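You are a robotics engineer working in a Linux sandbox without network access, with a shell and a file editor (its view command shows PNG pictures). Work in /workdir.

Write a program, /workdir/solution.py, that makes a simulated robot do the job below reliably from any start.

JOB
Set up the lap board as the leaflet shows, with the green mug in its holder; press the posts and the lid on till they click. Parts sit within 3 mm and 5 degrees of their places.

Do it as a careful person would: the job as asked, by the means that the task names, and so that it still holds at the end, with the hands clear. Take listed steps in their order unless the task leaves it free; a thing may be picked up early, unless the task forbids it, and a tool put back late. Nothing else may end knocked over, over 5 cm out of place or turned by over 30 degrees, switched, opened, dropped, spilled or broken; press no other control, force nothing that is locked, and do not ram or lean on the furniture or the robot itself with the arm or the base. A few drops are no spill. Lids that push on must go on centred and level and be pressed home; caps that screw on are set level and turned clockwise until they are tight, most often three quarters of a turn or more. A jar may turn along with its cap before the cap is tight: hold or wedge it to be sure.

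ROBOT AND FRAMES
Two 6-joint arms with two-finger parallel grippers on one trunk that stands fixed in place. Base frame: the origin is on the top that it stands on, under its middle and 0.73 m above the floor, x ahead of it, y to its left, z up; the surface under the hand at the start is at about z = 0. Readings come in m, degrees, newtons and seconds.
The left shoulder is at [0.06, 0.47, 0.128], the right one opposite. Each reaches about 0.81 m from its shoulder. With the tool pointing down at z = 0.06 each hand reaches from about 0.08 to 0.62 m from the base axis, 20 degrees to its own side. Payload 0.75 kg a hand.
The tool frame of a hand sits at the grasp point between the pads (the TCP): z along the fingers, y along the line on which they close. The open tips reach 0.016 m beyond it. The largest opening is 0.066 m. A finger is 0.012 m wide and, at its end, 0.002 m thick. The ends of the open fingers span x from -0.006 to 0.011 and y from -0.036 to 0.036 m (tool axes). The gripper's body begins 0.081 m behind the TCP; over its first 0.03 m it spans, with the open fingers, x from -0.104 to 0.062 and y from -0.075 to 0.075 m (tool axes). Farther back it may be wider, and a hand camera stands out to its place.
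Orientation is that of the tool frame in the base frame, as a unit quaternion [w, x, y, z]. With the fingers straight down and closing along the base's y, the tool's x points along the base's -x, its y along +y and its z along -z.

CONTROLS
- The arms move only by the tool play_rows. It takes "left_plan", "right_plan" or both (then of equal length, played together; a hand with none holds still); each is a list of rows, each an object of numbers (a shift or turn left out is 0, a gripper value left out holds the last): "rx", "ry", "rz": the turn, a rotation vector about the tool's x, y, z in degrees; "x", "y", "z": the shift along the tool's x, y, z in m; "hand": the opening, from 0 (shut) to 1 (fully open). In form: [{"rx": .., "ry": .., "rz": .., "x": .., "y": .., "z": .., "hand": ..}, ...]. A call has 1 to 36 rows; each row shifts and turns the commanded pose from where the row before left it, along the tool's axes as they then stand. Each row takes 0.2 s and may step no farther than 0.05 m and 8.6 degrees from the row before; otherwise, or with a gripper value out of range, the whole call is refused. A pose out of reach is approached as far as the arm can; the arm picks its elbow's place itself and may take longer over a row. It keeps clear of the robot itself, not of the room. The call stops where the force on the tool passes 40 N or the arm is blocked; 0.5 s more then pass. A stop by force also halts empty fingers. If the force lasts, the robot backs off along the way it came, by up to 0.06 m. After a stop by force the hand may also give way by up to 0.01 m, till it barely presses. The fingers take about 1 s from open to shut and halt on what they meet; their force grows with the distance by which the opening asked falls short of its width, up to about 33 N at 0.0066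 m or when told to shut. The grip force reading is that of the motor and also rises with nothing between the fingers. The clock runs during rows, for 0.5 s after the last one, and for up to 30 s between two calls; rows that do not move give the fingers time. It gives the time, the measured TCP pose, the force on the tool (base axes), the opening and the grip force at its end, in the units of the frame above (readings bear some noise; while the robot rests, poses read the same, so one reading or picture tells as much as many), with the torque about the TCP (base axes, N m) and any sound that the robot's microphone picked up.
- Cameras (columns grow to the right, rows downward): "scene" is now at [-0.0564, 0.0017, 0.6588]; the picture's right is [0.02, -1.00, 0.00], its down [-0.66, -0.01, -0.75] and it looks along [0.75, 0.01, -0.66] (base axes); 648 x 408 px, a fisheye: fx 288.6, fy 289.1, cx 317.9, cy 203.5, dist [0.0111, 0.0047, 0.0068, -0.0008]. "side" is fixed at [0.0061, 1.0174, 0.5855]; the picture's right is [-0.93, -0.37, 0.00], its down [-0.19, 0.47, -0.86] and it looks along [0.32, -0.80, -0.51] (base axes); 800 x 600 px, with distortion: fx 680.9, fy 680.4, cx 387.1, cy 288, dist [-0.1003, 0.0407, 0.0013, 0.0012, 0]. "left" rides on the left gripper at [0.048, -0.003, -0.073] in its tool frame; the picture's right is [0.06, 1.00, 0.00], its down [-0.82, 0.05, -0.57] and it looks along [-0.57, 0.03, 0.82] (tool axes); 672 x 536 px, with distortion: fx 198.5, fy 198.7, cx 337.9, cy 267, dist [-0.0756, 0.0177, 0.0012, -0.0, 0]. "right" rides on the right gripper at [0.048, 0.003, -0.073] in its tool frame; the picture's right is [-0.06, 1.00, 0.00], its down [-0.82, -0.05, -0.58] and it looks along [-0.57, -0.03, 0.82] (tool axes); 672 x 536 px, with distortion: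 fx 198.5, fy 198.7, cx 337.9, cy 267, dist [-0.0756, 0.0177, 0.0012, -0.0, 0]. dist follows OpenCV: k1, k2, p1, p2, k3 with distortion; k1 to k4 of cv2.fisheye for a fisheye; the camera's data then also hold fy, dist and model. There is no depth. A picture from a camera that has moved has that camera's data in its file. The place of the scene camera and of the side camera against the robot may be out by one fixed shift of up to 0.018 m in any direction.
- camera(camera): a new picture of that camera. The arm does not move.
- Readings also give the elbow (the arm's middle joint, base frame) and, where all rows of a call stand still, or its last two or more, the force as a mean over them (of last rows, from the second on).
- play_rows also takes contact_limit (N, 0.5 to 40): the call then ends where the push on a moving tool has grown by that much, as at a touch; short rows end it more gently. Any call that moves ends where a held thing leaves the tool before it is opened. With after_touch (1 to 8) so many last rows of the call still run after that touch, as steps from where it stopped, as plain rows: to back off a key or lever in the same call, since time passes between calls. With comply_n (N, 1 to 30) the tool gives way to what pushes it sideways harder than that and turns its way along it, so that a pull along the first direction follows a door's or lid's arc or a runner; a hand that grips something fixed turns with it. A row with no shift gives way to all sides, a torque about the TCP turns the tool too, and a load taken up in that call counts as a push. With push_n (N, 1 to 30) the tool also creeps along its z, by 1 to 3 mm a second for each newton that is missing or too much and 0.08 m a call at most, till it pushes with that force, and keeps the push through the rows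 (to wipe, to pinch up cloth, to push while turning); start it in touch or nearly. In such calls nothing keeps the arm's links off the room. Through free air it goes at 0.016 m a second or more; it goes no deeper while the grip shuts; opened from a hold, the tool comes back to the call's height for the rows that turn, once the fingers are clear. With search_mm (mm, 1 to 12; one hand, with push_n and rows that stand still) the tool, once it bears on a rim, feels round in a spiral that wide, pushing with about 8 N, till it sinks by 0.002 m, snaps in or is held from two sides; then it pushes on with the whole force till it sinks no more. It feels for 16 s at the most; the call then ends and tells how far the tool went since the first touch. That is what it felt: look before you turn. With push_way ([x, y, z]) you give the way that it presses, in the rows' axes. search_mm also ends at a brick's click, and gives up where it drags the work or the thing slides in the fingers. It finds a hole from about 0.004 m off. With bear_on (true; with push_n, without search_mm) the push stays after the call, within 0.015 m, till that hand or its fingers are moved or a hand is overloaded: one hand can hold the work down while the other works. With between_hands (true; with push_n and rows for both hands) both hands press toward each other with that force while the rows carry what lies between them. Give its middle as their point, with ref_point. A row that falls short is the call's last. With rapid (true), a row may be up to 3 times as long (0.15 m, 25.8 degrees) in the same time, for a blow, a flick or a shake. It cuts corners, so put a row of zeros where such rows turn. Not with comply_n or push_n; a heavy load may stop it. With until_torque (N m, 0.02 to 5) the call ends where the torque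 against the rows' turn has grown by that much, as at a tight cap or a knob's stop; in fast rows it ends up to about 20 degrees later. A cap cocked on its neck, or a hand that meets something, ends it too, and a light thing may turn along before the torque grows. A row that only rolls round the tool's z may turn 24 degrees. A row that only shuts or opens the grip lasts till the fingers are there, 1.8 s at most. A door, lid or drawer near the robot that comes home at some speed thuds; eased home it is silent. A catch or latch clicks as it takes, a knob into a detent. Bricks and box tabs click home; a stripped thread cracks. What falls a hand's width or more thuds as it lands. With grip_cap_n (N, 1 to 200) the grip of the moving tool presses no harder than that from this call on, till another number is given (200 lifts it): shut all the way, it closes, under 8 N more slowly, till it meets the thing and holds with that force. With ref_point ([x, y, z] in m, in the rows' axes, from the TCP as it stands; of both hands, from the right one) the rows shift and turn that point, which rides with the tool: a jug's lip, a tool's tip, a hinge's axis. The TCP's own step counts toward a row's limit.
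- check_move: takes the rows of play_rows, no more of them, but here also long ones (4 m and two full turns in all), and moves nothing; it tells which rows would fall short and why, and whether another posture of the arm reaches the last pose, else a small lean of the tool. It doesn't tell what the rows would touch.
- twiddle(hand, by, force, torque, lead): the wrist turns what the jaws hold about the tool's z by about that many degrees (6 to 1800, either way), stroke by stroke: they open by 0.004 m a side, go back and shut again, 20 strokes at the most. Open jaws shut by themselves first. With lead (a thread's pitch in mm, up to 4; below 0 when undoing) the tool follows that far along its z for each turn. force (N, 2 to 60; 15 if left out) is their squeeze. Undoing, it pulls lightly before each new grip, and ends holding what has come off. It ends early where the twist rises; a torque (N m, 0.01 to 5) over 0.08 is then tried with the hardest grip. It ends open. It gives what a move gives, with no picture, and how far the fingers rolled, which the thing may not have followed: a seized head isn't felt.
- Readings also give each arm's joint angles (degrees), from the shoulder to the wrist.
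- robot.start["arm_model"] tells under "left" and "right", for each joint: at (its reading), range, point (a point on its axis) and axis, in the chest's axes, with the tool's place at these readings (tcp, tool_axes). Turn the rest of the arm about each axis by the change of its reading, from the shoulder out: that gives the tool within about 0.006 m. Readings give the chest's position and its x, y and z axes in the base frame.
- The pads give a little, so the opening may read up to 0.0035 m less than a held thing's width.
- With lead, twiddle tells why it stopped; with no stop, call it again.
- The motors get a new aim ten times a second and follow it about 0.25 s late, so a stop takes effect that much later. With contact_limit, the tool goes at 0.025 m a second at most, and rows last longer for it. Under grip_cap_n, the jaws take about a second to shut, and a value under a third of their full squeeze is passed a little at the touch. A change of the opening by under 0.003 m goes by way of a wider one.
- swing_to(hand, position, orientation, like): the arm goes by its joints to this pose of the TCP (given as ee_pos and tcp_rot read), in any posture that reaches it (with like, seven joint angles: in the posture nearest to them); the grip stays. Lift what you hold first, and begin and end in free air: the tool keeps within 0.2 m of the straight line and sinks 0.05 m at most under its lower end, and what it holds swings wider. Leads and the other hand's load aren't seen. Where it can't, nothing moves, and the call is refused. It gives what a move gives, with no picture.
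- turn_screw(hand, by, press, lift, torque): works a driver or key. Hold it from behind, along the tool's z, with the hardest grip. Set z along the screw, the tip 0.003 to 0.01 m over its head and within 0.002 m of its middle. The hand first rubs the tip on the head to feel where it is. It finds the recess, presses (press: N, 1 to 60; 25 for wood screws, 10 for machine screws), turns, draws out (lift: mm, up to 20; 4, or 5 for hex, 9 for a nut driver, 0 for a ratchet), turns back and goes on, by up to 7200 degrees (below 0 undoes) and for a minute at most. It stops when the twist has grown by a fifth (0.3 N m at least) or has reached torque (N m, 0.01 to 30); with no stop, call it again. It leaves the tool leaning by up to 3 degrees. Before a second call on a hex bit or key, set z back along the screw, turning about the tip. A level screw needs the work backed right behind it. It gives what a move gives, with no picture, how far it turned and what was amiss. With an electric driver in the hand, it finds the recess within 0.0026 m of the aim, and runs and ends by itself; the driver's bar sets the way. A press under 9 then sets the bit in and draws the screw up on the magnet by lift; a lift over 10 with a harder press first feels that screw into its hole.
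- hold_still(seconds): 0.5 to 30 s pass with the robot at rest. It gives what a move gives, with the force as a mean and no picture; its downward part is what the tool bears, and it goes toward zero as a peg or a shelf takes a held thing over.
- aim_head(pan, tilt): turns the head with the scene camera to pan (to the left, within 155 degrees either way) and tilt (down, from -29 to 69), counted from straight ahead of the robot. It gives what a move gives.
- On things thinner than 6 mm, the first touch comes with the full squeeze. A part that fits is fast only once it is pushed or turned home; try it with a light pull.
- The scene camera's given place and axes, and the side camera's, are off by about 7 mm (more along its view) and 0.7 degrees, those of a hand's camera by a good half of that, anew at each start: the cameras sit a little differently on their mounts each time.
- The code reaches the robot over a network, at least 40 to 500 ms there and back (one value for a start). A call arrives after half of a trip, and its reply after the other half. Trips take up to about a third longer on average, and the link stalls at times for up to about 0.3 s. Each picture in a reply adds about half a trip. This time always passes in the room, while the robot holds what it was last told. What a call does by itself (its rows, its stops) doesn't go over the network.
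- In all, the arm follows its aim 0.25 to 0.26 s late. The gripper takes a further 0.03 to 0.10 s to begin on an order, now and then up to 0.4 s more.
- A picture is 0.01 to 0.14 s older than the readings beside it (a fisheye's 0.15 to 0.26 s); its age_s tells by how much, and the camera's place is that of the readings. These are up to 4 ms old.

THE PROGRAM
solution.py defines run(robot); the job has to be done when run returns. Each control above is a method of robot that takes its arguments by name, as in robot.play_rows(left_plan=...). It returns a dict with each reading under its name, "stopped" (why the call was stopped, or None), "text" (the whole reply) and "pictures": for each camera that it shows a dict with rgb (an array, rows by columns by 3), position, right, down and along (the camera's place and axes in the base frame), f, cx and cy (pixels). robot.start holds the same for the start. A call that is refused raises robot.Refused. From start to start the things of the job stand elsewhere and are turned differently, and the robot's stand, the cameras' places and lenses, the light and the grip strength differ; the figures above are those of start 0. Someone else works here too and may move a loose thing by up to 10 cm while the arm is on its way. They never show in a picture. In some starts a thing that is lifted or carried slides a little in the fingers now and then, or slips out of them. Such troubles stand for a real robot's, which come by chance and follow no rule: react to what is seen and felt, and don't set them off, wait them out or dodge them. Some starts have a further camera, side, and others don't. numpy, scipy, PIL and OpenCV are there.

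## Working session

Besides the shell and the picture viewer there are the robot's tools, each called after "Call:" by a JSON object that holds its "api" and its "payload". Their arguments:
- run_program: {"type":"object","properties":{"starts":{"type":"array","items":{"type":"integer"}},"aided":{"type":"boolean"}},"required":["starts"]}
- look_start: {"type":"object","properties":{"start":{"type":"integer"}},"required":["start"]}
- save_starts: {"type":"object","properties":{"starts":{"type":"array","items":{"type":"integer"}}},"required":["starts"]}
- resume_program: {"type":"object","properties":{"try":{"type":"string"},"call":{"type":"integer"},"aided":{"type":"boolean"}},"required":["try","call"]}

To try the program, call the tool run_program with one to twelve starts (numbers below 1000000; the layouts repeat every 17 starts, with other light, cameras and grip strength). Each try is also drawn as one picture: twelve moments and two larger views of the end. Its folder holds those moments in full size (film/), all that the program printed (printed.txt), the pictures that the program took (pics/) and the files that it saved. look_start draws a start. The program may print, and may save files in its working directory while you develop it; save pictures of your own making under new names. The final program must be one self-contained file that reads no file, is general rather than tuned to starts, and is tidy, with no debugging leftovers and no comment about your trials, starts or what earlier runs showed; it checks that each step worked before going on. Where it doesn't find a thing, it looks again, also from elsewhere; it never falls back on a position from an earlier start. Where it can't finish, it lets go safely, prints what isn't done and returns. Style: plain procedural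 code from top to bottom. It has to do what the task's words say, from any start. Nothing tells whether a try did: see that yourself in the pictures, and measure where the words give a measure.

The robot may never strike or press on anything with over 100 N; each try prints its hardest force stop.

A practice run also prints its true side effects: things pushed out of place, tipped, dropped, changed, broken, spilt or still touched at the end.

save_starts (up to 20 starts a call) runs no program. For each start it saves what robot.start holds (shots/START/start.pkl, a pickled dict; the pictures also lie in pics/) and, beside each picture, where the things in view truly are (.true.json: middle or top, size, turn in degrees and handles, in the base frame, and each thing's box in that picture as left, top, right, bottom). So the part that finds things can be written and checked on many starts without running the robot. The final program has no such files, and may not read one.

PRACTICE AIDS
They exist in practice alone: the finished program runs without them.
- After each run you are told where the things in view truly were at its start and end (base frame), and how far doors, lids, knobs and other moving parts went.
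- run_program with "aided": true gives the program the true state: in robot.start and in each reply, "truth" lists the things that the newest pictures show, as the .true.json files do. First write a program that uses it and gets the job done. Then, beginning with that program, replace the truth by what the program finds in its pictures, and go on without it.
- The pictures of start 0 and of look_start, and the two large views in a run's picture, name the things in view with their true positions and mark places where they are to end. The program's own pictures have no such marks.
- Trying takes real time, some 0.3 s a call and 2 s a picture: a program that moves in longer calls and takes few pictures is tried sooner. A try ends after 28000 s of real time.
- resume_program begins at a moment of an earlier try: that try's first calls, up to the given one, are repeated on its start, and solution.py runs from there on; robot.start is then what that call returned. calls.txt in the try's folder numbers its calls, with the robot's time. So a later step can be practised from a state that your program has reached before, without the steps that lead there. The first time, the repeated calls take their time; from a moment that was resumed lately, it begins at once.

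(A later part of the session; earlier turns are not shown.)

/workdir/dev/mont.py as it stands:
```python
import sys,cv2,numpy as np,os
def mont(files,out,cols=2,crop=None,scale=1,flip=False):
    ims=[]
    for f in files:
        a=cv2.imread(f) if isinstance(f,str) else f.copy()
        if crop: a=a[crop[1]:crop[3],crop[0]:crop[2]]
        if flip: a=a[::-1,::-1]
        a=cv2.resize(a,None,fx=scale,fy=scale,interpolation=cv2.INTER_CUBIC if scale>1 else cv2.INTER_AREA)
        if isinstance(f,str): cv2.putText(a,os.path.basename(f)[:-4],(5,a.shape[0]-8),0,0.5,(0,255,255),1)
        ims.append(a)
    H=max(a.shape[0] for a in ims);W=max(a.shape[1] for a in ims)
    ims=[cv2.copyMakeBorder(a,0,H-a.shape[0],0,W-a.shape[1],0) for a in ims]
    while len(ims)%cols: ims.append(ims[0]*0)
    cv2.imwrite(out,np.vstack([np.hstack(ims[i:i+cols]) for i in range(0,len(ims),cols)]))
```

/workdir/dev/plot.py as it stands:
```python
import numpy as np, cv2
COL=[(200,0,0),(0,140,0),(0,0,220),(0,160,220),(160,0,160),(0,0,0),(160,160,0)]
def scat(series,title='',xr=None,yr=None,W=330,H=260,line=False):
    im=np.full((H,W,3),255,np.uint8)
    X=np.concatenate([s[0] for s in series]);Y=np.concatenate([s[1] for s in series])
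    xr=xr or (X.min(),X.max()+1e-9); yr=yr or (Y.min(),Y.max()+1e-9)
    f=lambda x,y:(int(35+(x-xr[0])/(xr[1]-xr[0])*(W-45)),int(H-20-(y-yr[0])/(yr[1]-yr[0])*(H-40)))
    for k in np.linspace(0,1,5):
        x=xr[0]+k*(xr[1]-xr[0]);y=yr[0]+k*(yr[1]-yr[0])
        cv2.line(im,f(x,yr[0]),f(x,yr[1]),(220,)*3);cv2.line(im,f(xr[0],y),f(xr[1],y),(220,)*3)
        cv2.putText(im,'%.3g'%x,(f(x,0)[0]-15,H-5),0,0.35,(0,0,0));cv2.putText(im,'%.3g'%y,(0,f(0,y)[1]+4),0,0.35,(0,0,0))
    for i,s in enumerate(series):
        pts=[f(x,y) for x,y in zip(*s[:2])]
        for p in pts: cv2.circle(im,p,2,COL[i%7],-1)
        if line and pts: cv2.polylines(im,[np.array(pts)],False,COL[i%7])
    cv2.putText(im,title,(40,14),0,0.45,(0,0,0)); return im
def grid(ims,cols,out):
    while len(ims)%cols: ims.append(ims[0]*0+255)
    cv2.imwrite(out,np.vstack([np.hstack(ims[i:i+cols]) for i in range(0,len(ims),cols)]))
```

```bash
cd /workdir && cat dev/geo2.py dev/bundle2.py tmp/t8.py; ls runs/006_start0 runs/006_start0/pics | head -80; ls runs/004_start4/pics | wc -l; rm -f tmp/b2.pkl tmp/b3.pkl
```

```text
from vlib import *
G = dict(H=17.8, cr=25, bx=-100, by=35, bi=46.5, bo=51, bh=8, cx=-2, cy=70, ci=17.35, co=21.8, ch=9, px=98, py=12, pi=30.3, po=34.7, ph=5,
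          sx=-105, sy=-72, sa=52.5, sb=15.15, sw=2.2, sh=7.7, cham=1.75,
          f_x0=-20.5, f_x1=21.2, f_y0=4.5, f_y0n=4.5, f_y1=28.2, f_y1n=28.2, f_t0=-0.65, f_t1=9.1, f_u0=0, f_u1=1.7,
          pad_r=29, pad_h=11, post_r=10, post_h=60, cup_r0=16, cup_r1=20, cup_h=38, bowl_r0=45, bowl_r1=56, bowl_h=46,
          mug_r0=32, mug_r1=41, mug_h=125, lid_r=42.5, lid_z0=6, lid_z1=10, lid_s=12, lid_h=31, straw_r=4, straw_h=190, block_a=26, block_h=45,
          ring_i=38.5, ring_o=47, ring_h=16, ring_c=3, ring_c0=0.5, ring_R=57, ring_l=11.5, ring_lh=16, ring_z0=0,
          spoon_a=-94.5, spoon_b=5.5, spoon_w=13, spoon_h=25, spoon_c=3)
def closed(profile): return [profile[-1]] + profile + [profile[0]]
def slab(colour, half, corner, z0, z1, at=(0, 0), n=32):
    V = swept(colour, [(0, z0), (corner, z0), (corner, z1), (0, z1)], at, np.subtract(half, corner), n)[1]
    V[:, [0, -1], :2] = at
    return colour, V
def board(g):
    H = g['H']; k = g['cham']
    def rim(x, y, i, o, h): return swept('shade shade white white white shade shade', closed([(o, H), (o, H + h - 0.6), (o - 0.6, H + h), (i + k, H + h), (i, H + h - k), (i, H)]), (x, y), n=64)
    return mesh(slab('wood', (180, 110), g['cr'], 0, H),
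                rim(g['bx'], g['by'], g['bi'], g['bo'], g['bh']), rim(g['cx'], g['cy'], g['ci'], g['co'], g['ch']), rim(g['px'], g['py'], g['pi'], g['po'], g['ph']),
                swept('shade shade white shade shade', closed([(g['sw'], H), (g['sw'], H + g['sh']), (0, H + g['sh']), (0, H)]), (g['sx'], g['sy']), (g['sa'], g['sb']), 4))
def fingers(g, opening):
    out = []
    for s in (1, -1):
        Gd = np.array([[(g['f_x0'], g['f_y0'], -45), (g['f_x1'], g['f_y0n'], -45), (g['f_x1'], g['f_y1n'], -45), (g['f_x0'], g['f_y1'], -45)],
                      [(g['f_t0'], g['f_u0'], 16), (g['f_t1'], g['f_u0'], 16), (g['f_t1'], g['f_u1'], 16), (g['f_t0'], g['f_u1'], 16)]], float).transpose(1, 0, 2)
        Gd = np.concatenate([Gd[:, :1] * 0 + Gd[:, 0].mean(0), Gd, Gd[:, :1] * 0 + Gd[:, -1].mean(0)], 1)
        out.append(('black', ((Gd + [0, opening * 500, 0]) * [1, s, 1])[::s]))
    return mesh(*out)
def cone(c, r0, r1, h, n=64): return swept(c, [(0, 0), (r0, 0), (r1, h), (0, h)], n=n)
def ring(g):
    i, o, h, c = g['ring_i'], g['ring_o'], g['ring_h'], g['ring_c']; z = g['ring_z0']; c0=g['ring_c0']
    return mesh(swept('yellow', closed([(o, z), (o, h), (i + c, h), (i, h - c), (i, z + c0), (i + c0, z)]), n=64),
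        *[swept('yellow', [(0, 0), (g['ring_l'], 0), (g['ring_l'], g['ring_lh']), (0, g['ring_lh'])], (g['ring_R'] * np.cos(a), g['ring_R'] * np.sin(a)), n=32) for a in np.radians([90, 210, 330])])
def spoon(g):
    c = g['spoon_c']; h = g['spoon_h']; at = ((g['spoon_a'] + g['spoon_b']) / 2, 0)
    V = swept('black', [(0, 0), (0.1, 0), (.7*c,.3*c), (c, c), (c, h - c), (.7*c,h-.3*c), (0.1, h), (0, h)], at, ((g['spoon_b'] - g['spoon_a']) / 2 - c, g['spoon_w'] - c), 16)[1]
    V[:, [0, -1], :2] = at
    return mesh(('black', V))
BUILD = dict(board=board, ring=ring, spoon=spoon,
  pad=lambda g: mesh(cone('blue', g['pad_r'], g['pad_r'], g['pad_h'])),
  post=lambda g: mesh(cone('black', g['post_r'], g['post_r'], g['post_h'], 32), swept('shade', [(0, 59), (4.5, 59), (4.5, 79), (0, 79)], n=12)),
  cup=lambda g: mesh(cone('orange', g['cup_r0'], g['cup_r1'], g['cup_h'])),
  bowl=lambda g: mesh(cone('red', g['bowl_r0'], g['bowl_r1'], g['bowl_h'])),
  mug=lambda g: mesh(cone('green', g['mug_r0'], g['mug_r1'], g['mug_h'])),
  straw=lambda g: mesh(cone('pink', g['straw_r'], g['straw_r'], g['straw_h'], 24)),
  block=lambda g: mesh(slab('wood', (g['block_a'],) * 2, 2, 0, g['block_h'], n=12)),
  lid=lambda g: mesh(swept('white', [(0, g['lid_z0']), (g['lid_r'], g['lid_z0']), (g['lid_r'], g['lid_z1']), (g['lid_s'], g['lid_z1']), (g['lid_s'], g['lid_h']), (0, g['lid_h'])], n=64)))
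from geo2 import *
import xlib
U=np.array([1e-3]*3+[np.pi/180]*3)
M=dict(left=tw(np.array([0.0477,-0.0030,-0.0732,-0.4903,-0.4615,1.4598])),right=tw(np.array([0.0477,0.0028,-0.0727,-0.4691,-0.4978,1.5747])))
def qread(h,r):
    q=np.array(r[h+'_joint angles'],float);I=[0,1,3,4,5,6]
    J=xlib.jac(h,q)[:3];e=np.array(r[h+'_ee_pos'])-xlib.fk2(h,q)[0]
    q[I]+=np.degrees(J.T@np.linalg.solve(J@J.T+np.eye(3)*.01,e));return q
def tool(h,q,x):
    p,R=xlib.fk2(h,q+np.insert(x[:6],2,0)); S=T_of(np.eye(3),[.06,.47*xlib.SIDE[h],0]); return S@tw(x[12:18]*U)@inv(S)@T_of(R,p)
def solve(views,X,S,objs,g,keys,reaches,gprior=3):
    """X,S: dict name-> values, sigmas. objs: name->(kind,T0)"""
    g=dict(g); g0=dict(g); X0={k:(v*0) for k,v in X.items()}
    at={};n=len(keys)
    for k in X: at[k]=slice(n,n+len(X[k]));n+=len(X[k])
    def rel(v,name,X):
        Mt=tw(X[v['cal']][6:12]*U)@M[v['h']]
        if name=='fingers': return inv(Mt)
        return inv(tool(v['h'],v['q'],X[v['cal']])@tw(X[v['id']]*U)@Mt)@objs[name][1]@tw(X[name]*U)
    for reach in reaches:
        cache={}
        def model(kind,op):
            key=(kind,round(op,4) if kind=='fingers' else 0)
            if key not in cache:
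                b=(lambda g:fingers(g,op)) if kind=='fingers' else BUILD[kind]
                m=b(g);dV={i:(b(dict(g,**{k:g[k]+0.01}))['V']-m['V']) for i,k in enumerate(keys)}
                cache[key]=m,{i:d for i,d in dV.items() if np.abs(d).max()>0}
            return cache[key]
        blocks=[]
        for v in views:
            pic=v['pic'];names=v['names']+['fingers'];kinds=[objs[k][0] for k in v['names']]+['fingers']
            bodies=[(model(k,v['open'])[0],rel(v,nm,X)) for k,nm in zip(kinds,names)];v['show']=[]
            for b,(k,nm) in enumerate(zip(kinds,names)):
                T=bodies[b][1]
                if k!='fingers' and (np.linalg.norm(T[:3,3])>.45 or T[2,3]<0): continue
                o=outline(pic,bodies,b)
                if k=='fingers': s=o['P'][:,2]>-0.012; o={a:c[s] for a,c in o.items()}
                if len(o['P'])<10: continue
                uv=project(pic,ap(T,o['P'])); e,ok=find_edges(v['img'],uv,o,reach)
                f=lambda T,P:((project(pic,ap(T,P))-e)*o['normal']).sum(1)[ok]
                r=f(T,o['P']);cols=[];J=[]
                for i,d in model(k,v['open'])[1].items(): cols.append(i);J.append((f(T,o['P']+d[o['E'][:,0]]*(1-o['t'])+d[o['E'][:,1]]*o['t'])-r)/0.01)
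                Jt=np.array([(f(T@tw(np.eye(6)[i]*1e-5),o['P'])-r)/1e-5 for i in range(6)])
                for blk in ([v['cal']] if k=='fingers' else [v['cal'],v['id'],nm]):
                    for i in range(len(X[blk])):
                        cols.append(at[blk].start+i);J.append(untw(inv(T)@rel(v,nm,dict(X,**{blk:X[blk]+np.eye(len(X[blk]))[i]*.01})))/.01@Jt)
                blocks.append((cols,np.array(J).T,r,.1 if k=='fingers' else 1,k));v['show'].append((uv,ok,r))
        Pd=np.concatenate([np.full(len(keys),1/gprior**2)]+[1/np.array(S[k],float)**2 for k in X]);x0=np.concatenate([[g[k]-g0[k] for k in keys]]+[X[k] for k in X]);x=np.zeros(n)
        for it in range(5):
            H=np.diag(Pd);b=Pd*x0
            for cols,J,r,wt,k in blocks:
                w=wt*(4/reach)**2/(1+((r+J@x[cols])/(reach/5))**2);H[np.ix_(cols,cols)]+=J.T@(J*w[:,None]);b[cols]+=J.T@(w*r)
            x=-np.linalg.solve(H,b)
        for i,k in enumerate(keys): g[k]+=x[i]
        for k in X: X[k]=X[k]+x[at[k]]
    sd=np.sqrt(np.diag(np.linalg.inv(H)))
    print({k:np.median(np.abs(np.concatenate([b[2] for b in blocks if b[4]==k]))).round(3).item() for k in {b[4] for b in blocks}})
    print(', '.join('%s=%.2f(%.2f)'%(k,g[k],sd[i]) for i,k in enumerate(keys)))
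    return g
def show(v,scale=1):
    it=[]
    for uv,ok,r in v['show']: it+=[(uv[ok][abs(r)<.6],(0,200,0)),(uv[ok][r>=.6],(255,0,0)),(uv[ok][r<=-.6],(255,0,255)),(uv[~ok],(0,0,255))]
    return draw(v['pic'],it,scale)
KIND={'lap board':'board','holder ring':'ring','grip pad':'pad','trial mug':'mug','long straw':'straw','scoop bowl':'bowl','pill cup':'cup','thick-handled spoon':'spoon','holder post':'post','mug lid':'lid','straw block':'block'}
import sys,json; sys.path.insert(0,'dev')
from bundle2 import *
from mont import mont
np.set_printoptions(suppress=True,linewidth=200,precision=2)
X={};S={};objs={};views=[]
for run,st in (('004_start4',4),('006_start0',0)):
    L=pickle.load(open(f'runs/{run}/log.pkl','rb'));names=[]
    for i,t in enumerate(json.load(open(f'shots/{st}/pics/000_scene.true.json'))['things']):
        if t['name'] not in KIND or (st==4 and t['name']=='mug lid'): continue
        k=KIND[t['name']];nm=f'{k}{i}_{st}';names.append(nm)
        objs[nm]=(k,flat(*t['centre'][:2],np.radians(t['yaw']),t['foot_top_z'][0]));X[nm]=np.zeros(6);S[nm]=[.5,.5,.02,.01,.01,.5] if k!='straw' else [2,2,.5,2,2,1]
    for i,(tag,r,c) in enumerate(L):
        if not r.get('pictures') or len(r['pictures'])!=1 or tag in('small','gripper'): continue
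        h=list(r['pictures'])[0];cal=f'{h}{st}'
        if cal not in X: X[cal]=np.zeros(18);S[cal]=[4]*6+[4,4,4,.4,.4,.4]+[1,1,1,.2,.2,.01]
        v=dict(h=h,cal=cal,id=f'v{st}_{i}',pic=r['pictures'][h],img=balance(r['pictures'][h]),q=qread(h,r),names=names,open=r[h+'_opening'],tag=tag);views.append(v);X[v['id']]=np.zeros(6);S[v['id']]=[.2]*3+[.06]*3
X['left4'][:12]=[-2.59,-0.44,-0.39,6.91,1.45,2.36,-2.3,-2.22,2.47,0.17,0.19,-0.02]
X['right4'][:12]=[.43,.17,-.03,-1.23,-.42,5.29,.42,2.83,.79,-.31,.3,.03]
g=solve(views,X,S,objs,G,[],(24,20,16,12,8,6))
keys=[k for k in G if k not in('lid_h','straw_h')]
g=solve(views,X,S,objs,G,keys,(6,4,4,3,2,2,2))
for k in X:
    if k[0]!='v': print(k,X[k])
pickle.dump((views,X,S,objs,g),open('tmp/b2.pkl','wb'))
runs/006_start0:
calls.txt
film
film.png
log.pkl
pics
printed.txt
solution.py

runs/006_start0/pics:
000_left.json
000_left.png
000_right.json
000_right.png
000_scene.json
000_scene.png
000_side.json
000_side.png
002_right.json
002_right.png
004_right.json
004_right.png
007_right.json
007_right.png
009_right.json
009_right.png
011_right.json
011_right.png
014_right.json
014_right.png
017_right.json
017_right.png
019_right.json
019_right.png
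022_right.json
022_right.png
024_right.json
024_right.png
028_right.json
028_right.png
030_right.json
030_right.png
032_right.json
032_right.png
035_right.json
035_right.png
037_right.json
037_right.png
039_right.json
039_right.png
042_right.json
042_right.png
044_right.json
044_right.png
047_right.json
047_right.png
049_side.json
049_side.png
052_side.json
052_side.png
054_side.json
054_side.png
057_side.json
057_side.png
146
```

```bash
cd /workdir && python -c "
import sys; sys.path.insert(0,'dev')
from mont import mont
mont(['runs/006_start0/pics/%s_side.png'%n for n in ('049','052','054','057')],'tmp/a.png',2,crop=(50,100,550,520),scale=1.6)
"
python - <<'E'
import pickle
L=pickle.load(open('/workdir/runs/006_start17/log.pkl','rb'))
t,r,c=L[5]
print(r['text']); print(list(r))
t,r,c=L[0]
print(r['text'])
E
```

```text
t: 9.5
left_ee_pos: [0.2686, 0.2313, 0.3131]
left_tcp_rot: [-0.005, 0.002, 1.0, 0.007]
left_ft_force: [1.1, -1.3, 2.0]
left_mean force: [0.93, -0.88, 0.89]
left_torque: [0.02, -0.01, 0.0]
left_opening: 0.0659
left_grip_force: 0.0
left_joint angles: [48.8, -5.3, 0.0, 79.7, 0.0, 106.6, 48.6]
left_elbow: [0.0804, 0.4467, 0.4308]
right_ee_pos: [0.2873, 0.0315, 0.0333]
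right_tcp_rot: [-0.004, -0.54, 0.842, -0.002]
right_ft_force: [-2.4, -5.1, 19.1]
right_mean force: [-1.82, -3.84, 18.37]
right_torque: [0.05, 0.01, -0.05]
right_opening: 0.0
right_grip_force: 24.0
right_joint angles: [65.6, 46.4, 0.0, 54.9, 0.0, 79.3, 0.2]
right_elbow: [0.1664, -0.2376, 0.2943]
right joints allow a turn about the tool's z of: [170.0, -170.0]
chest position: [-0.0001, -0.0003, 0.1279]
chest axes: [[1.0, 0.0, 0.0002], [0.0, 1.0, 0.0], [-0.0002, 0.0, 1.0]]
head pan, tilt: [-5.2, 59.5]
['stopped', 'text', 't', 'left_ee_pos', 'left_tcp_rot', 'left_ft_force', 'left_mean force', 'left_torque', 'left_opening', 'left_grip_force', 'left_joint angles', 'left_elbow', 'right_ee_pos', 'right_tcp_rot', 'right_ft_force', 'right_mean force', 'right_torque', 'right_opening', 'right_grip_force', 'right_joint angles', 'right_elbow', "right joints allow a turn about the tool's z of", 'chest position', 'chest axes', 'head pan, tilt', 'truth', 'pictures']
t: 1.6
left_ee_pos: [0.2688, 0.2311, 0.3135]
left_tcp_rot: [-0.005, 0.002, 1.0, 0.006]
left_ft_force: [2.0, -1.8, 1.9]
left_torque: [0.07, 0.03, -0.03]
left_opening: 0.0659
left_grip_force: 0.2
left_joint angles: [48.8, -5.2, 0.0, 79.6, 0.0, 106.6, 48.6]
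left_elbow: [0.0804, 0.4467, 0.4308]
right_ee_pos: [0.2877, 0.0321, 0.0878]
right_tcp_rot: [-0.005, -0.537, 0.843, -0.003]
right_ft_force: [0.0, 0.9, 0.6]
right_torque: [0.0, 0.06, -0.04]
right_opening: 0.066
right_grip_force: 0.0
right_joint angles: [65.6, 44.9, 0.0, 47.1, 0.0, 88.7, 0.5]
right_elbow: [0.1642, -0.2395, 0.2982]
chest position: [-0.0001, -0.0003, 0.1279]
chest axes: [[1.0, 0.0, 0.0], [0.0, 1.0, 0.0], [0.0, 0.0, 1.0]]
head pan, tilt: [-5.2, 59.5]
```

View /workdir/tmp/a.png

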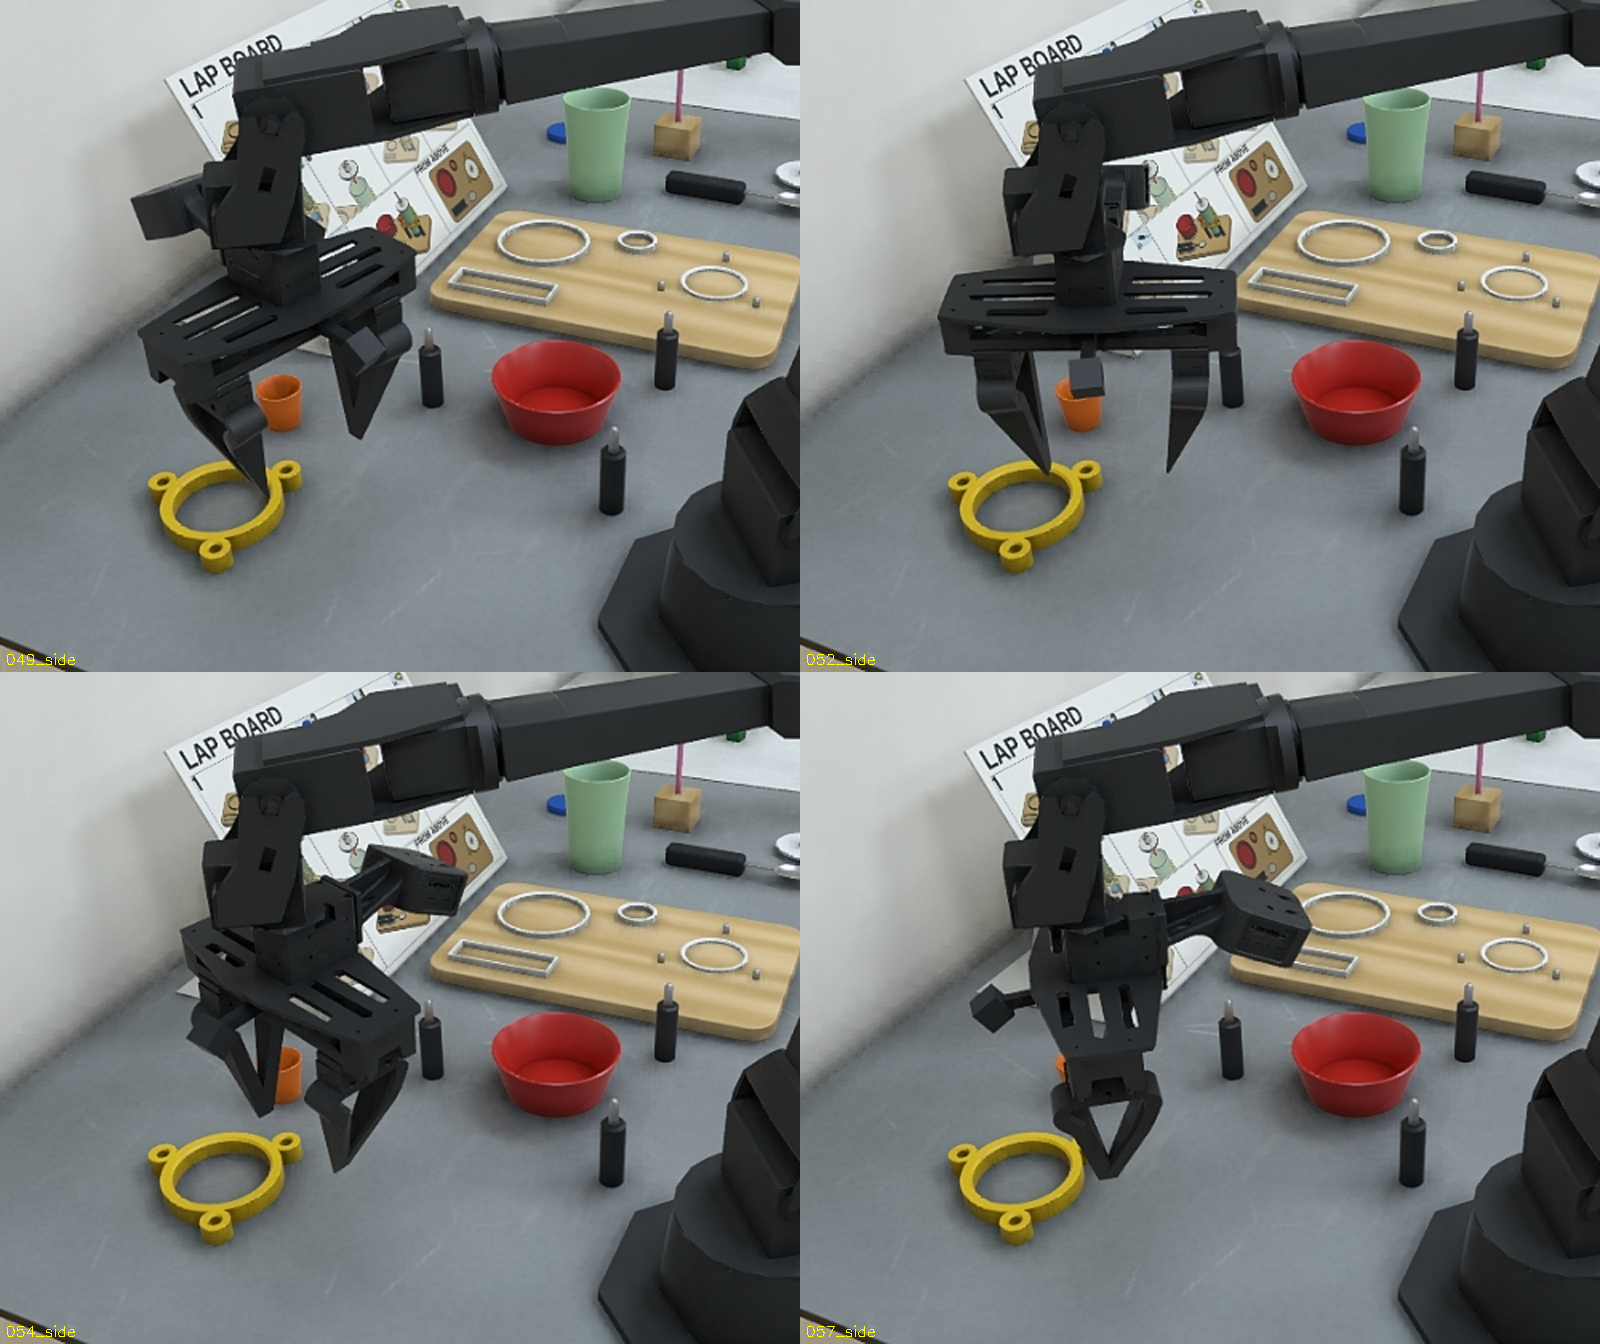

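```bash
cd /workdir && cat tmp/fr.py && python - <<'E'
import pickle,numpy as np
np.set_printoptions(suppress=True,precision=2,linewidth=200)
for run in ('003_start4','004_start4'):
    L=pickle.load(open(f'/workdir/runs/{run}/log.pkl','rb'))
    print(run,[(i,t,list(r['pictures'])) for i,(t,r,c) in enumerate(L) if r.get('pictures')])
    print(sorted({round(r['left_opening'],3) for t,r,c in L}),sorted({round(r['right_opening'],3) for t,r,c in L}))
s=pickle.load(open('shots/3/start.pkl','rb'))
print({k:v for k,v in s['pictures']['left'].items() if k!='rgb'})
print({k:v for k,v in s['pictures']['scene'].items() if k!='rgb'})
for st in range(17):
    s=pickle.load(open(f'shots/{st}/start.pkl','rb'))
    print(st,s['left_ee_pos'],s['right_ee_pos'],s['head pan, tilt'],s['left_joint angles'],s['right_joint angles'])
print(s['arm_model']['left']['range'])
E
cat dev/e2.py | head -50
```

```text
import sys; sys.path.insert(0,'dev')
from xlib import *
from vlib import *
from plot import *
from scipy.optimize import least_squares
def qbest(r,h):
    q0=np.array(r[h+'_joint angles']);p,R=pose(r,h)
    def f(q):
        p2,R2=fk2(h,q)
        return np.r_[(q-q0)/0.03,(p2-p)/0.0001,np.degrees(Rot.from_matrix(R2@R.T).as_rotvec())/0.04]
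    return least_squares(f,q0,method='lm').x
ims=[]
for st,h in ((4,'left'),(4,'right'),(12,'right'),(0,'right')):
    L=pickle.load(open(f'runs/005_start{st}/log.pkl','rb'))
    s=pickle.load(open(f'shots/{st}/start.pkl','rb'))
    p,R=pose(s,h)
    q=qbest(s,h)
    print(p,np.degrees(Rot.from_matrix(R@DOWN.T).as_rotvec()))
    A=T_of(DOWN,p+[0,0,0.008])@inv(T_of(R,p))
    D=[];prev=None;k=0
    for tag,r,c in L:
        if tag=='fingers': continue
        T=A@T_of(c[h][1],c[h][0])
        qm=qbest(r,h); qc=ik(h,T[:3,3],T[:3,:3])
        if qm is None or qc is None: continue
        if tag in('step '+h,'dither '+h,'hold '+h):
            D.append((('step','','dither','hold').index(tag.split()[0])+(tag[0]=='s' and qc[5]<55),qm-prev,qc-qm))
            if st==12 and len(D)<54: print(tag[:4],np.round((qc-pc)[[0,1,3,4,5,6]],2),np.round((qm-prev)[[0,1,3,4,5,6]],2),np.round((qc-qm)[[0,1,3,4,5,6]],2),r[h+'_ft_force'])
        prev=qm;pc=qc
    for j in (0,1,3,4,5,6):
        ims.append(scat([([d[1][j] for d in D if d[0]==k],[d[2][j] for d in D if d[0]==k]) for k in range(4)],f'{st} {h} j{j} cmd-meas vs move',(-2,2),(-2,2) if j in (1,3) else (-1,1)))
grid(ims,6,'tmp/a.png')
003_start4 [(2, 'snap', ['left']), (5, 'snap', ['left']), (7, 'snap', ['left']), (9, 'snap', ['left']), (11, 'snap', ['left']), (13, 'snap', ['left']), (15, 'snap', ['left']), (17, 'snap', ['left']), (19, 'snap', ['left']), (21, 'snap', ['left']), (23, 'snap', ['left']), (25, 'snap', ['left'])]
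[0.066] [0.066]
004_start4 [(3, 'snap', ['right']), (5, 'snap', ['right']), (8, 'board', ['right']), (10, 'board', ['right']), (12, 'board', ['right']), (14, 'board', ['right']), (16, 'board', ['right']), (18, 'board', ['right']), (20, 'board', ['right']), (22, 'board', ['right']), (24, 'board', ['right']), (26, 'board', ['right']), (28, 'board', ['right']), (31, 'lid', ['right']), (33, 'lid', ['right']), (35, 'lid', ['right']), (37, 'lid', ['right']), (41, 'board', ['left']), (43, 'board', ['left']), (45, 'board', ['left']), (47, 'board', ['left']), (49, 'board', ['left']), (51, 'board', ['left']), (53, 'board', ['left']), (55, 'board', ['left']), (57, 'board', ['left']), (59, 'board', ['left']), (61, 'board', ['left']), (63, 'board', ['left']), (65, 'small', ['left']), (67, 'small', ['left']), (69, 'small', ['left']), (71, 'small', ['left']), (73, 'small', ['left']), (75, 'small', ['left']), (77, 'small', ['left']), (79, 'small', ['left']), (81, 'small', ['left']), (83, 'small', ['left']), (85, 'small', ['left']), (87, 'small', ['left']), (89, 'small', ['left']), (91, 'small', ['left']), (93, 'small', ['left']), (95, 'small', ['left']), (97, 'small', ['left']), (99, 'small', ['left']), (101, 'small', ['left']), (103, 'small', ['left']), (105, 'small', ['left']), (107, 'small', ['left']), (109, 'small', ['left']), (111, 'small', ['left']), (114, 'pill cup', ['left']), (116, 'pill cup', ['left']), (118, 'pill cup', ['left']), (120, 'pill cup', ['left']), (122, 'scoop bowl', ['left']), (124, 'scoop bowl', ['left']), (126, 'scoop bowl', ['left']), (128, 'scoop bowl', ['left']), (130, 'holder post', ['left']), (132, 'holder post', ['left']), (134, 'holder post', ['left']), (136, 'holder post', ['left']), (138, 'holder ring', ['left']), (140, 'holder ring', ['left']), (142,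 'holder ring', ['left']), (144, 'holder ring', ['left'])]
[0.066] [0.066]
{'position': array([0.22, 0.23, 0.39]), 'right': array([-0.06,  1.  ,  0.01]), 'down': array([0.82, 0.04, 0.57]), 'along': array([ 0.57,  0.04, -0.82]), 'f': 198.5, 'cx': 337.9, 'cy': 267.0, 'fy': 198.7, 'dist': array([-0.08,  0.02,  0.  , -0.  ,  0.  ]), 'model': 'radial', 'age_s': 0.024}
{'position': array([-0.08,  0.01,  0.63]), 'right': array([ 0.1, -1. ,  0. ]), 'down': array([-0.86, -0.09, -0.5 ]), 'along': array([ 0.5 ,  0.05, -0.87]), 'f': 288.6, 'cx': 317.9, 'cy': 203.5, 'fy': 289.1, 'dist': array([ 0.01,  0.  ,  0.01, -0.  ]), 'model': 'fisheye', 'age_s': 0.213}
0 [0.3817, 0.359, 0.2904] [0.3474, -0.048, 0.212] [1.0, 41.4] [19.1, -1.8, 0.0, 80.2, 0.0, 102.7, 18.9] [55.7, 36.2, 0.0, 39.0, 0.1, 106.2, 55.0]
1 [0.3271, 0.1341, 0.2442] [0.3359, -0.1073, 0.2128] [6.2, 51.6] [51.5, 15.3, 0.0, 66.7, 0.0, 99.3, 51.2] [52.7, 20.6, 0.0, 64.7, 0.1, 96.0, 52.3]
2 [0.3461, 0.2341, 0.2141] [0.2833, -0.0486, 0.2118] [-11.0, 51.0] [39.5, 3.0, 0.0, 89.0, 0.1, 89.2, 39.4] [62.1, 25.9, 0.0, 56.6, 0.0, 99.0, 61.6]
3 [0.2709, 0.2287, 0.3152] [0.2857, -0.0296, 0.2369] [5.6, 60.1] [48.9, -4.5, 0.0, 78.5, -0.1, 107.0, 48.7] [62.8, 32.9, 0.0, 39.8, 0.1, 108.7, 62.2]
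4 [0.3566, 0.2178, 0.2139] [0.3946, -0.469, 0.2108] [-0.3, 57.5] [40.4, 6.6, 0.0, 84.5, -0.1, 90.2, 40.1] [0.2, -3.8, 0.0, 97.8, -0.1, 87.2, 0.0]
5 [0.3093, 0.2823, 0.3347] [0.2875, -0.0041, 0.2114] [23.4, 67.8] [37.1, -4.9, 0.0, 75.0, -0.1, 111.0, 36.9] [64.0, 39.7, 0.0, 32.9, 0.1, 108.9, 63.5]
6 [0.3317, 0.1213, 0.2489] [0.306, -0.1765, 0.2604] [5.8, 68.8] [52.0, 18.5, 0.0, 61.0, 0.1, 101.8, 51.8] [50.1, 5.7, 0.0, 76.7, -0.1, 98.7, 49.8]
7 [0.3349, 0.1115, 0.2613] [0.3956, -0.4702, 0.2542] [3.5, 62.0] [52.5, 21.7, 0.0, 53.6, 0.0, 106.1, 52.2] [0.0, -3.6, 0.0, 89.3, -0.1, 95.5, -0.4]
8 [0.2986, 0.1898, 0.2509] [0.3444, -0.0698, 0.2112] [9.7, 67.7] [49.6, 2.7, 0.0, 82.4, 0.1, 96.1, 49.3] [54.6, 29.5, 0.0, 50.7, 0.1, 101.1, 54.1]
9 [0.3018, 0.186, 0.2985] [0.3459, -0.0641, 0.2113] [19.0, 68.7] [49.6, 5.3, 0.0, 69.8, 0.0, 106.1, 49.4] [54.8, 31.2, 0.0, 47.8, 0.1, 102.3, 54.3]
10 [0.3669, 0.199, 0.2136] [0.2782, -0.0724, 0.2461] [13.3, 68.8] [41.4, 10.6, 0.0, 79.1, 0.0, 91.5, 41.0] [61.2, 21.2, 0.0, 57.2, 0.1, 102.9, 60.8]
11 [0.3364, 0.2485, 0.2492] [0.3492, -0.0362, 0.2109] [12.9, 50.4] [38.7, -0.2, 0.0, 86.2, 0.0, 95.1, 38.5] [56.3, 40.9, 0.0, 30.7, 0.1, 109.8, 55.8]
12 [0.3656, 0.4671, 0.2993] [0.3948, -0.4696, 0.2021] [5.3, 42.4] [0.6, -8.1, 0.0, 85.5, 0.0, 103.7, 0.6] [0.0, -3.7, 0.0, 99.3, 0.1, 85.5, 0.1]
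13 [0.3765, 0.1804, 0.2123] [0.3325, -0.1151, 0.2123] [6.9, 68.8] [42.5, 14.7, 0.0, 73.6, 0.0, 93.0, 42.3] [52.5, 18.6, 0.0, 67.8, 0.0, 94.8, 52.0]
14 [0.3281, 0.2599, 0.2576] [0.2868, 0.0051, 0.2106] [-6.7, 50.1] [38.1, -2.6, 0.0, 87.4, 0.0, 96.3, 37.9] [64.5, 43.9, 0.0, 25.1, 0.1, 112.3, 63.8]
15 [0.3226, 0.1437, 0.2125] [0.33, -0.1221, 0.2432] [-4.6, 49.0] [51.1, 12.5, 0.0, 76.7, 0.1, 92.0, 50.8] [52.2, 17.7, 0.0, 63.2, 0.0, 100.1, 51.7]
16 [0.3597, 0.2124, 0.2127] [0.3443, -0.0669, 0.2109] [6.2, 68.8] [40.7, 7.8, 0.0, 83.2, 0.0, 90.3, 40.4] [54.8, 30.3, 0.0, 49.4, 0.1, 101.6, 54.3]
[[-175.0, 175.0], [-104.0, 70.0], [0.0, 0.0], [2.0, 178.0], [-175.0, 175.0], [-105.0, 126.0], [-175.0, 175.0]]

def view(robot, h, target, dist, yaw, pitch, tag, roll=0):
    R = down(yaw, pitch) @ rv([0, 0, roll])
    p = np.array(target) - R[:, 2] * dist
    if ik(h, p, R) is None:
        print('no ik', tag); return
    goto(robot, h, p, R, tag)
    snap(robot, h, tag)

def run(robot):
    init(robot); s = robot.start
    h = 'right'
    goto(robot, h, [0.39, -0.46, 0.3], down(0))
    goto(robot, h, [0.33, -0.15, 0.3], down(0, 40))
    goto(robot, h, [0.49, -0.15, 0.22], down(0, 50)); snap(robot, h)
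    goto(robot, h, [0.455, -0.15, 0.14], down(0, 50)); snap(robot, h)
    goto(robot, h, [0.3, -0.15, 0.2], down(50))
    b = np.array(truth(s, 'lap board')[0]['centre'])
    for d, dist, pitch, roll in (((0, 0), 0.15, 0, 0), ((0, -0.1), 0.06, 0, 0), ((0, -0.1), 0.06, 0, 80), ((0, -0.1), 0.06, 0, 160), ((0, -0.1), 0.1, 0, 0), ((0, -0.1), 0.06, 0, -80), ((0, -0.1), 0.06, 0, -160), ((0, 0), 0.06, 0, 0), ((0, 0.1), 0.06, 0, 0), ((0, 0.1), 0.07, 25, 0), ((0, 0.1), 0.09, 45, 0)):
        t = b + [d[0], d[1], 0.01]
        view(robot, h, t, dist, radial(h, t), pitch, 'board', roll)
    goto(robot, h, [0.2, -0.15, 0.15], down(60))
    t = truth(s, 'mug lid')[0]['centre']
    view(robot, h, t, 0.1, 60, 0, 'lid')
    view(robot, h, t, 0.045, 60, 0, 'lid')
    view(robot, h, np.add(t, [0.01, 0.05, 0]), 0.05, 70, 0, 'lid', 160)
    view(robot, h, np.add(t, [0.03, 0.10, 0]), 0.035, 70, 0, 'lid', 160)
    goto(robot, h, [0.15, -0.25, 0.3], down(60))
    goto(robot, h, [0.3, -0.47, 0.3], down(0))
    h = 'left'
    for d, dist, pitch, roll in (((0, 0), 0.15, 0, 0), ((0, 0.1), 0.06, 0, 0), ((0, 0.1), 0.06, 0, 80), ((0, 0.1), 0.06, 0, 160), ((0, 0.1), 0.1, 0, 0), ((0, 0.1), 0.06, 0, -80), ((0, 0.1), 0.06, 0, -160), ((0, 0), 0.06, 0, 0), ((0, -0.06), 0.06, 0, 0), ((0, -0.1), 0.07, 25, 0), ((0, -0.1), 0.09, 45, 0), ((0, 0.04), 0.06, 45, 0), ((-0.02, 0.1), 0.04, 0, 0)):
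        t = b + [d[0], d[1], 0.01]
        view(robot, h, t, dist, radial(h, t), pitch, 'board', roll)
    for ax in range(3):
        for k in (1, 1, 1, 1, -1, -1, -1, -1):
            p = CMD[h][0].copy(); p[ax] += 0.001 * k
            goto(robot, h, p, CMD[h][1], 'small%d %d' % (ax, k)); snap(robot, h, 'small')
    goto(robot, h, CMD[h][0] + [0, 0, 0.1], CMD[h][1])
    for name, k, views in (('pill cup', 0, ((0.1, 0), (0.05, 0), (0.06, 35), (0.15, 0))), ('scoop bowl', 0, ((0.13, 0), (0.06, 0), (0.12, 30), (0.15, 0))), ('holder post', 1, ((0.13, 0), (0.065, 0), (0.08, 35), (0.15, 0))), ('holder ring', 0, ((0.15, 0), (0.05, 0), (0.07, 25), (0.15, 0)))):
        t = truth(s, name)[k]['centre']
        for dist, pitch in views: view(robot, h, t, dist, radial(h, t), pitch, name)
    save()
```

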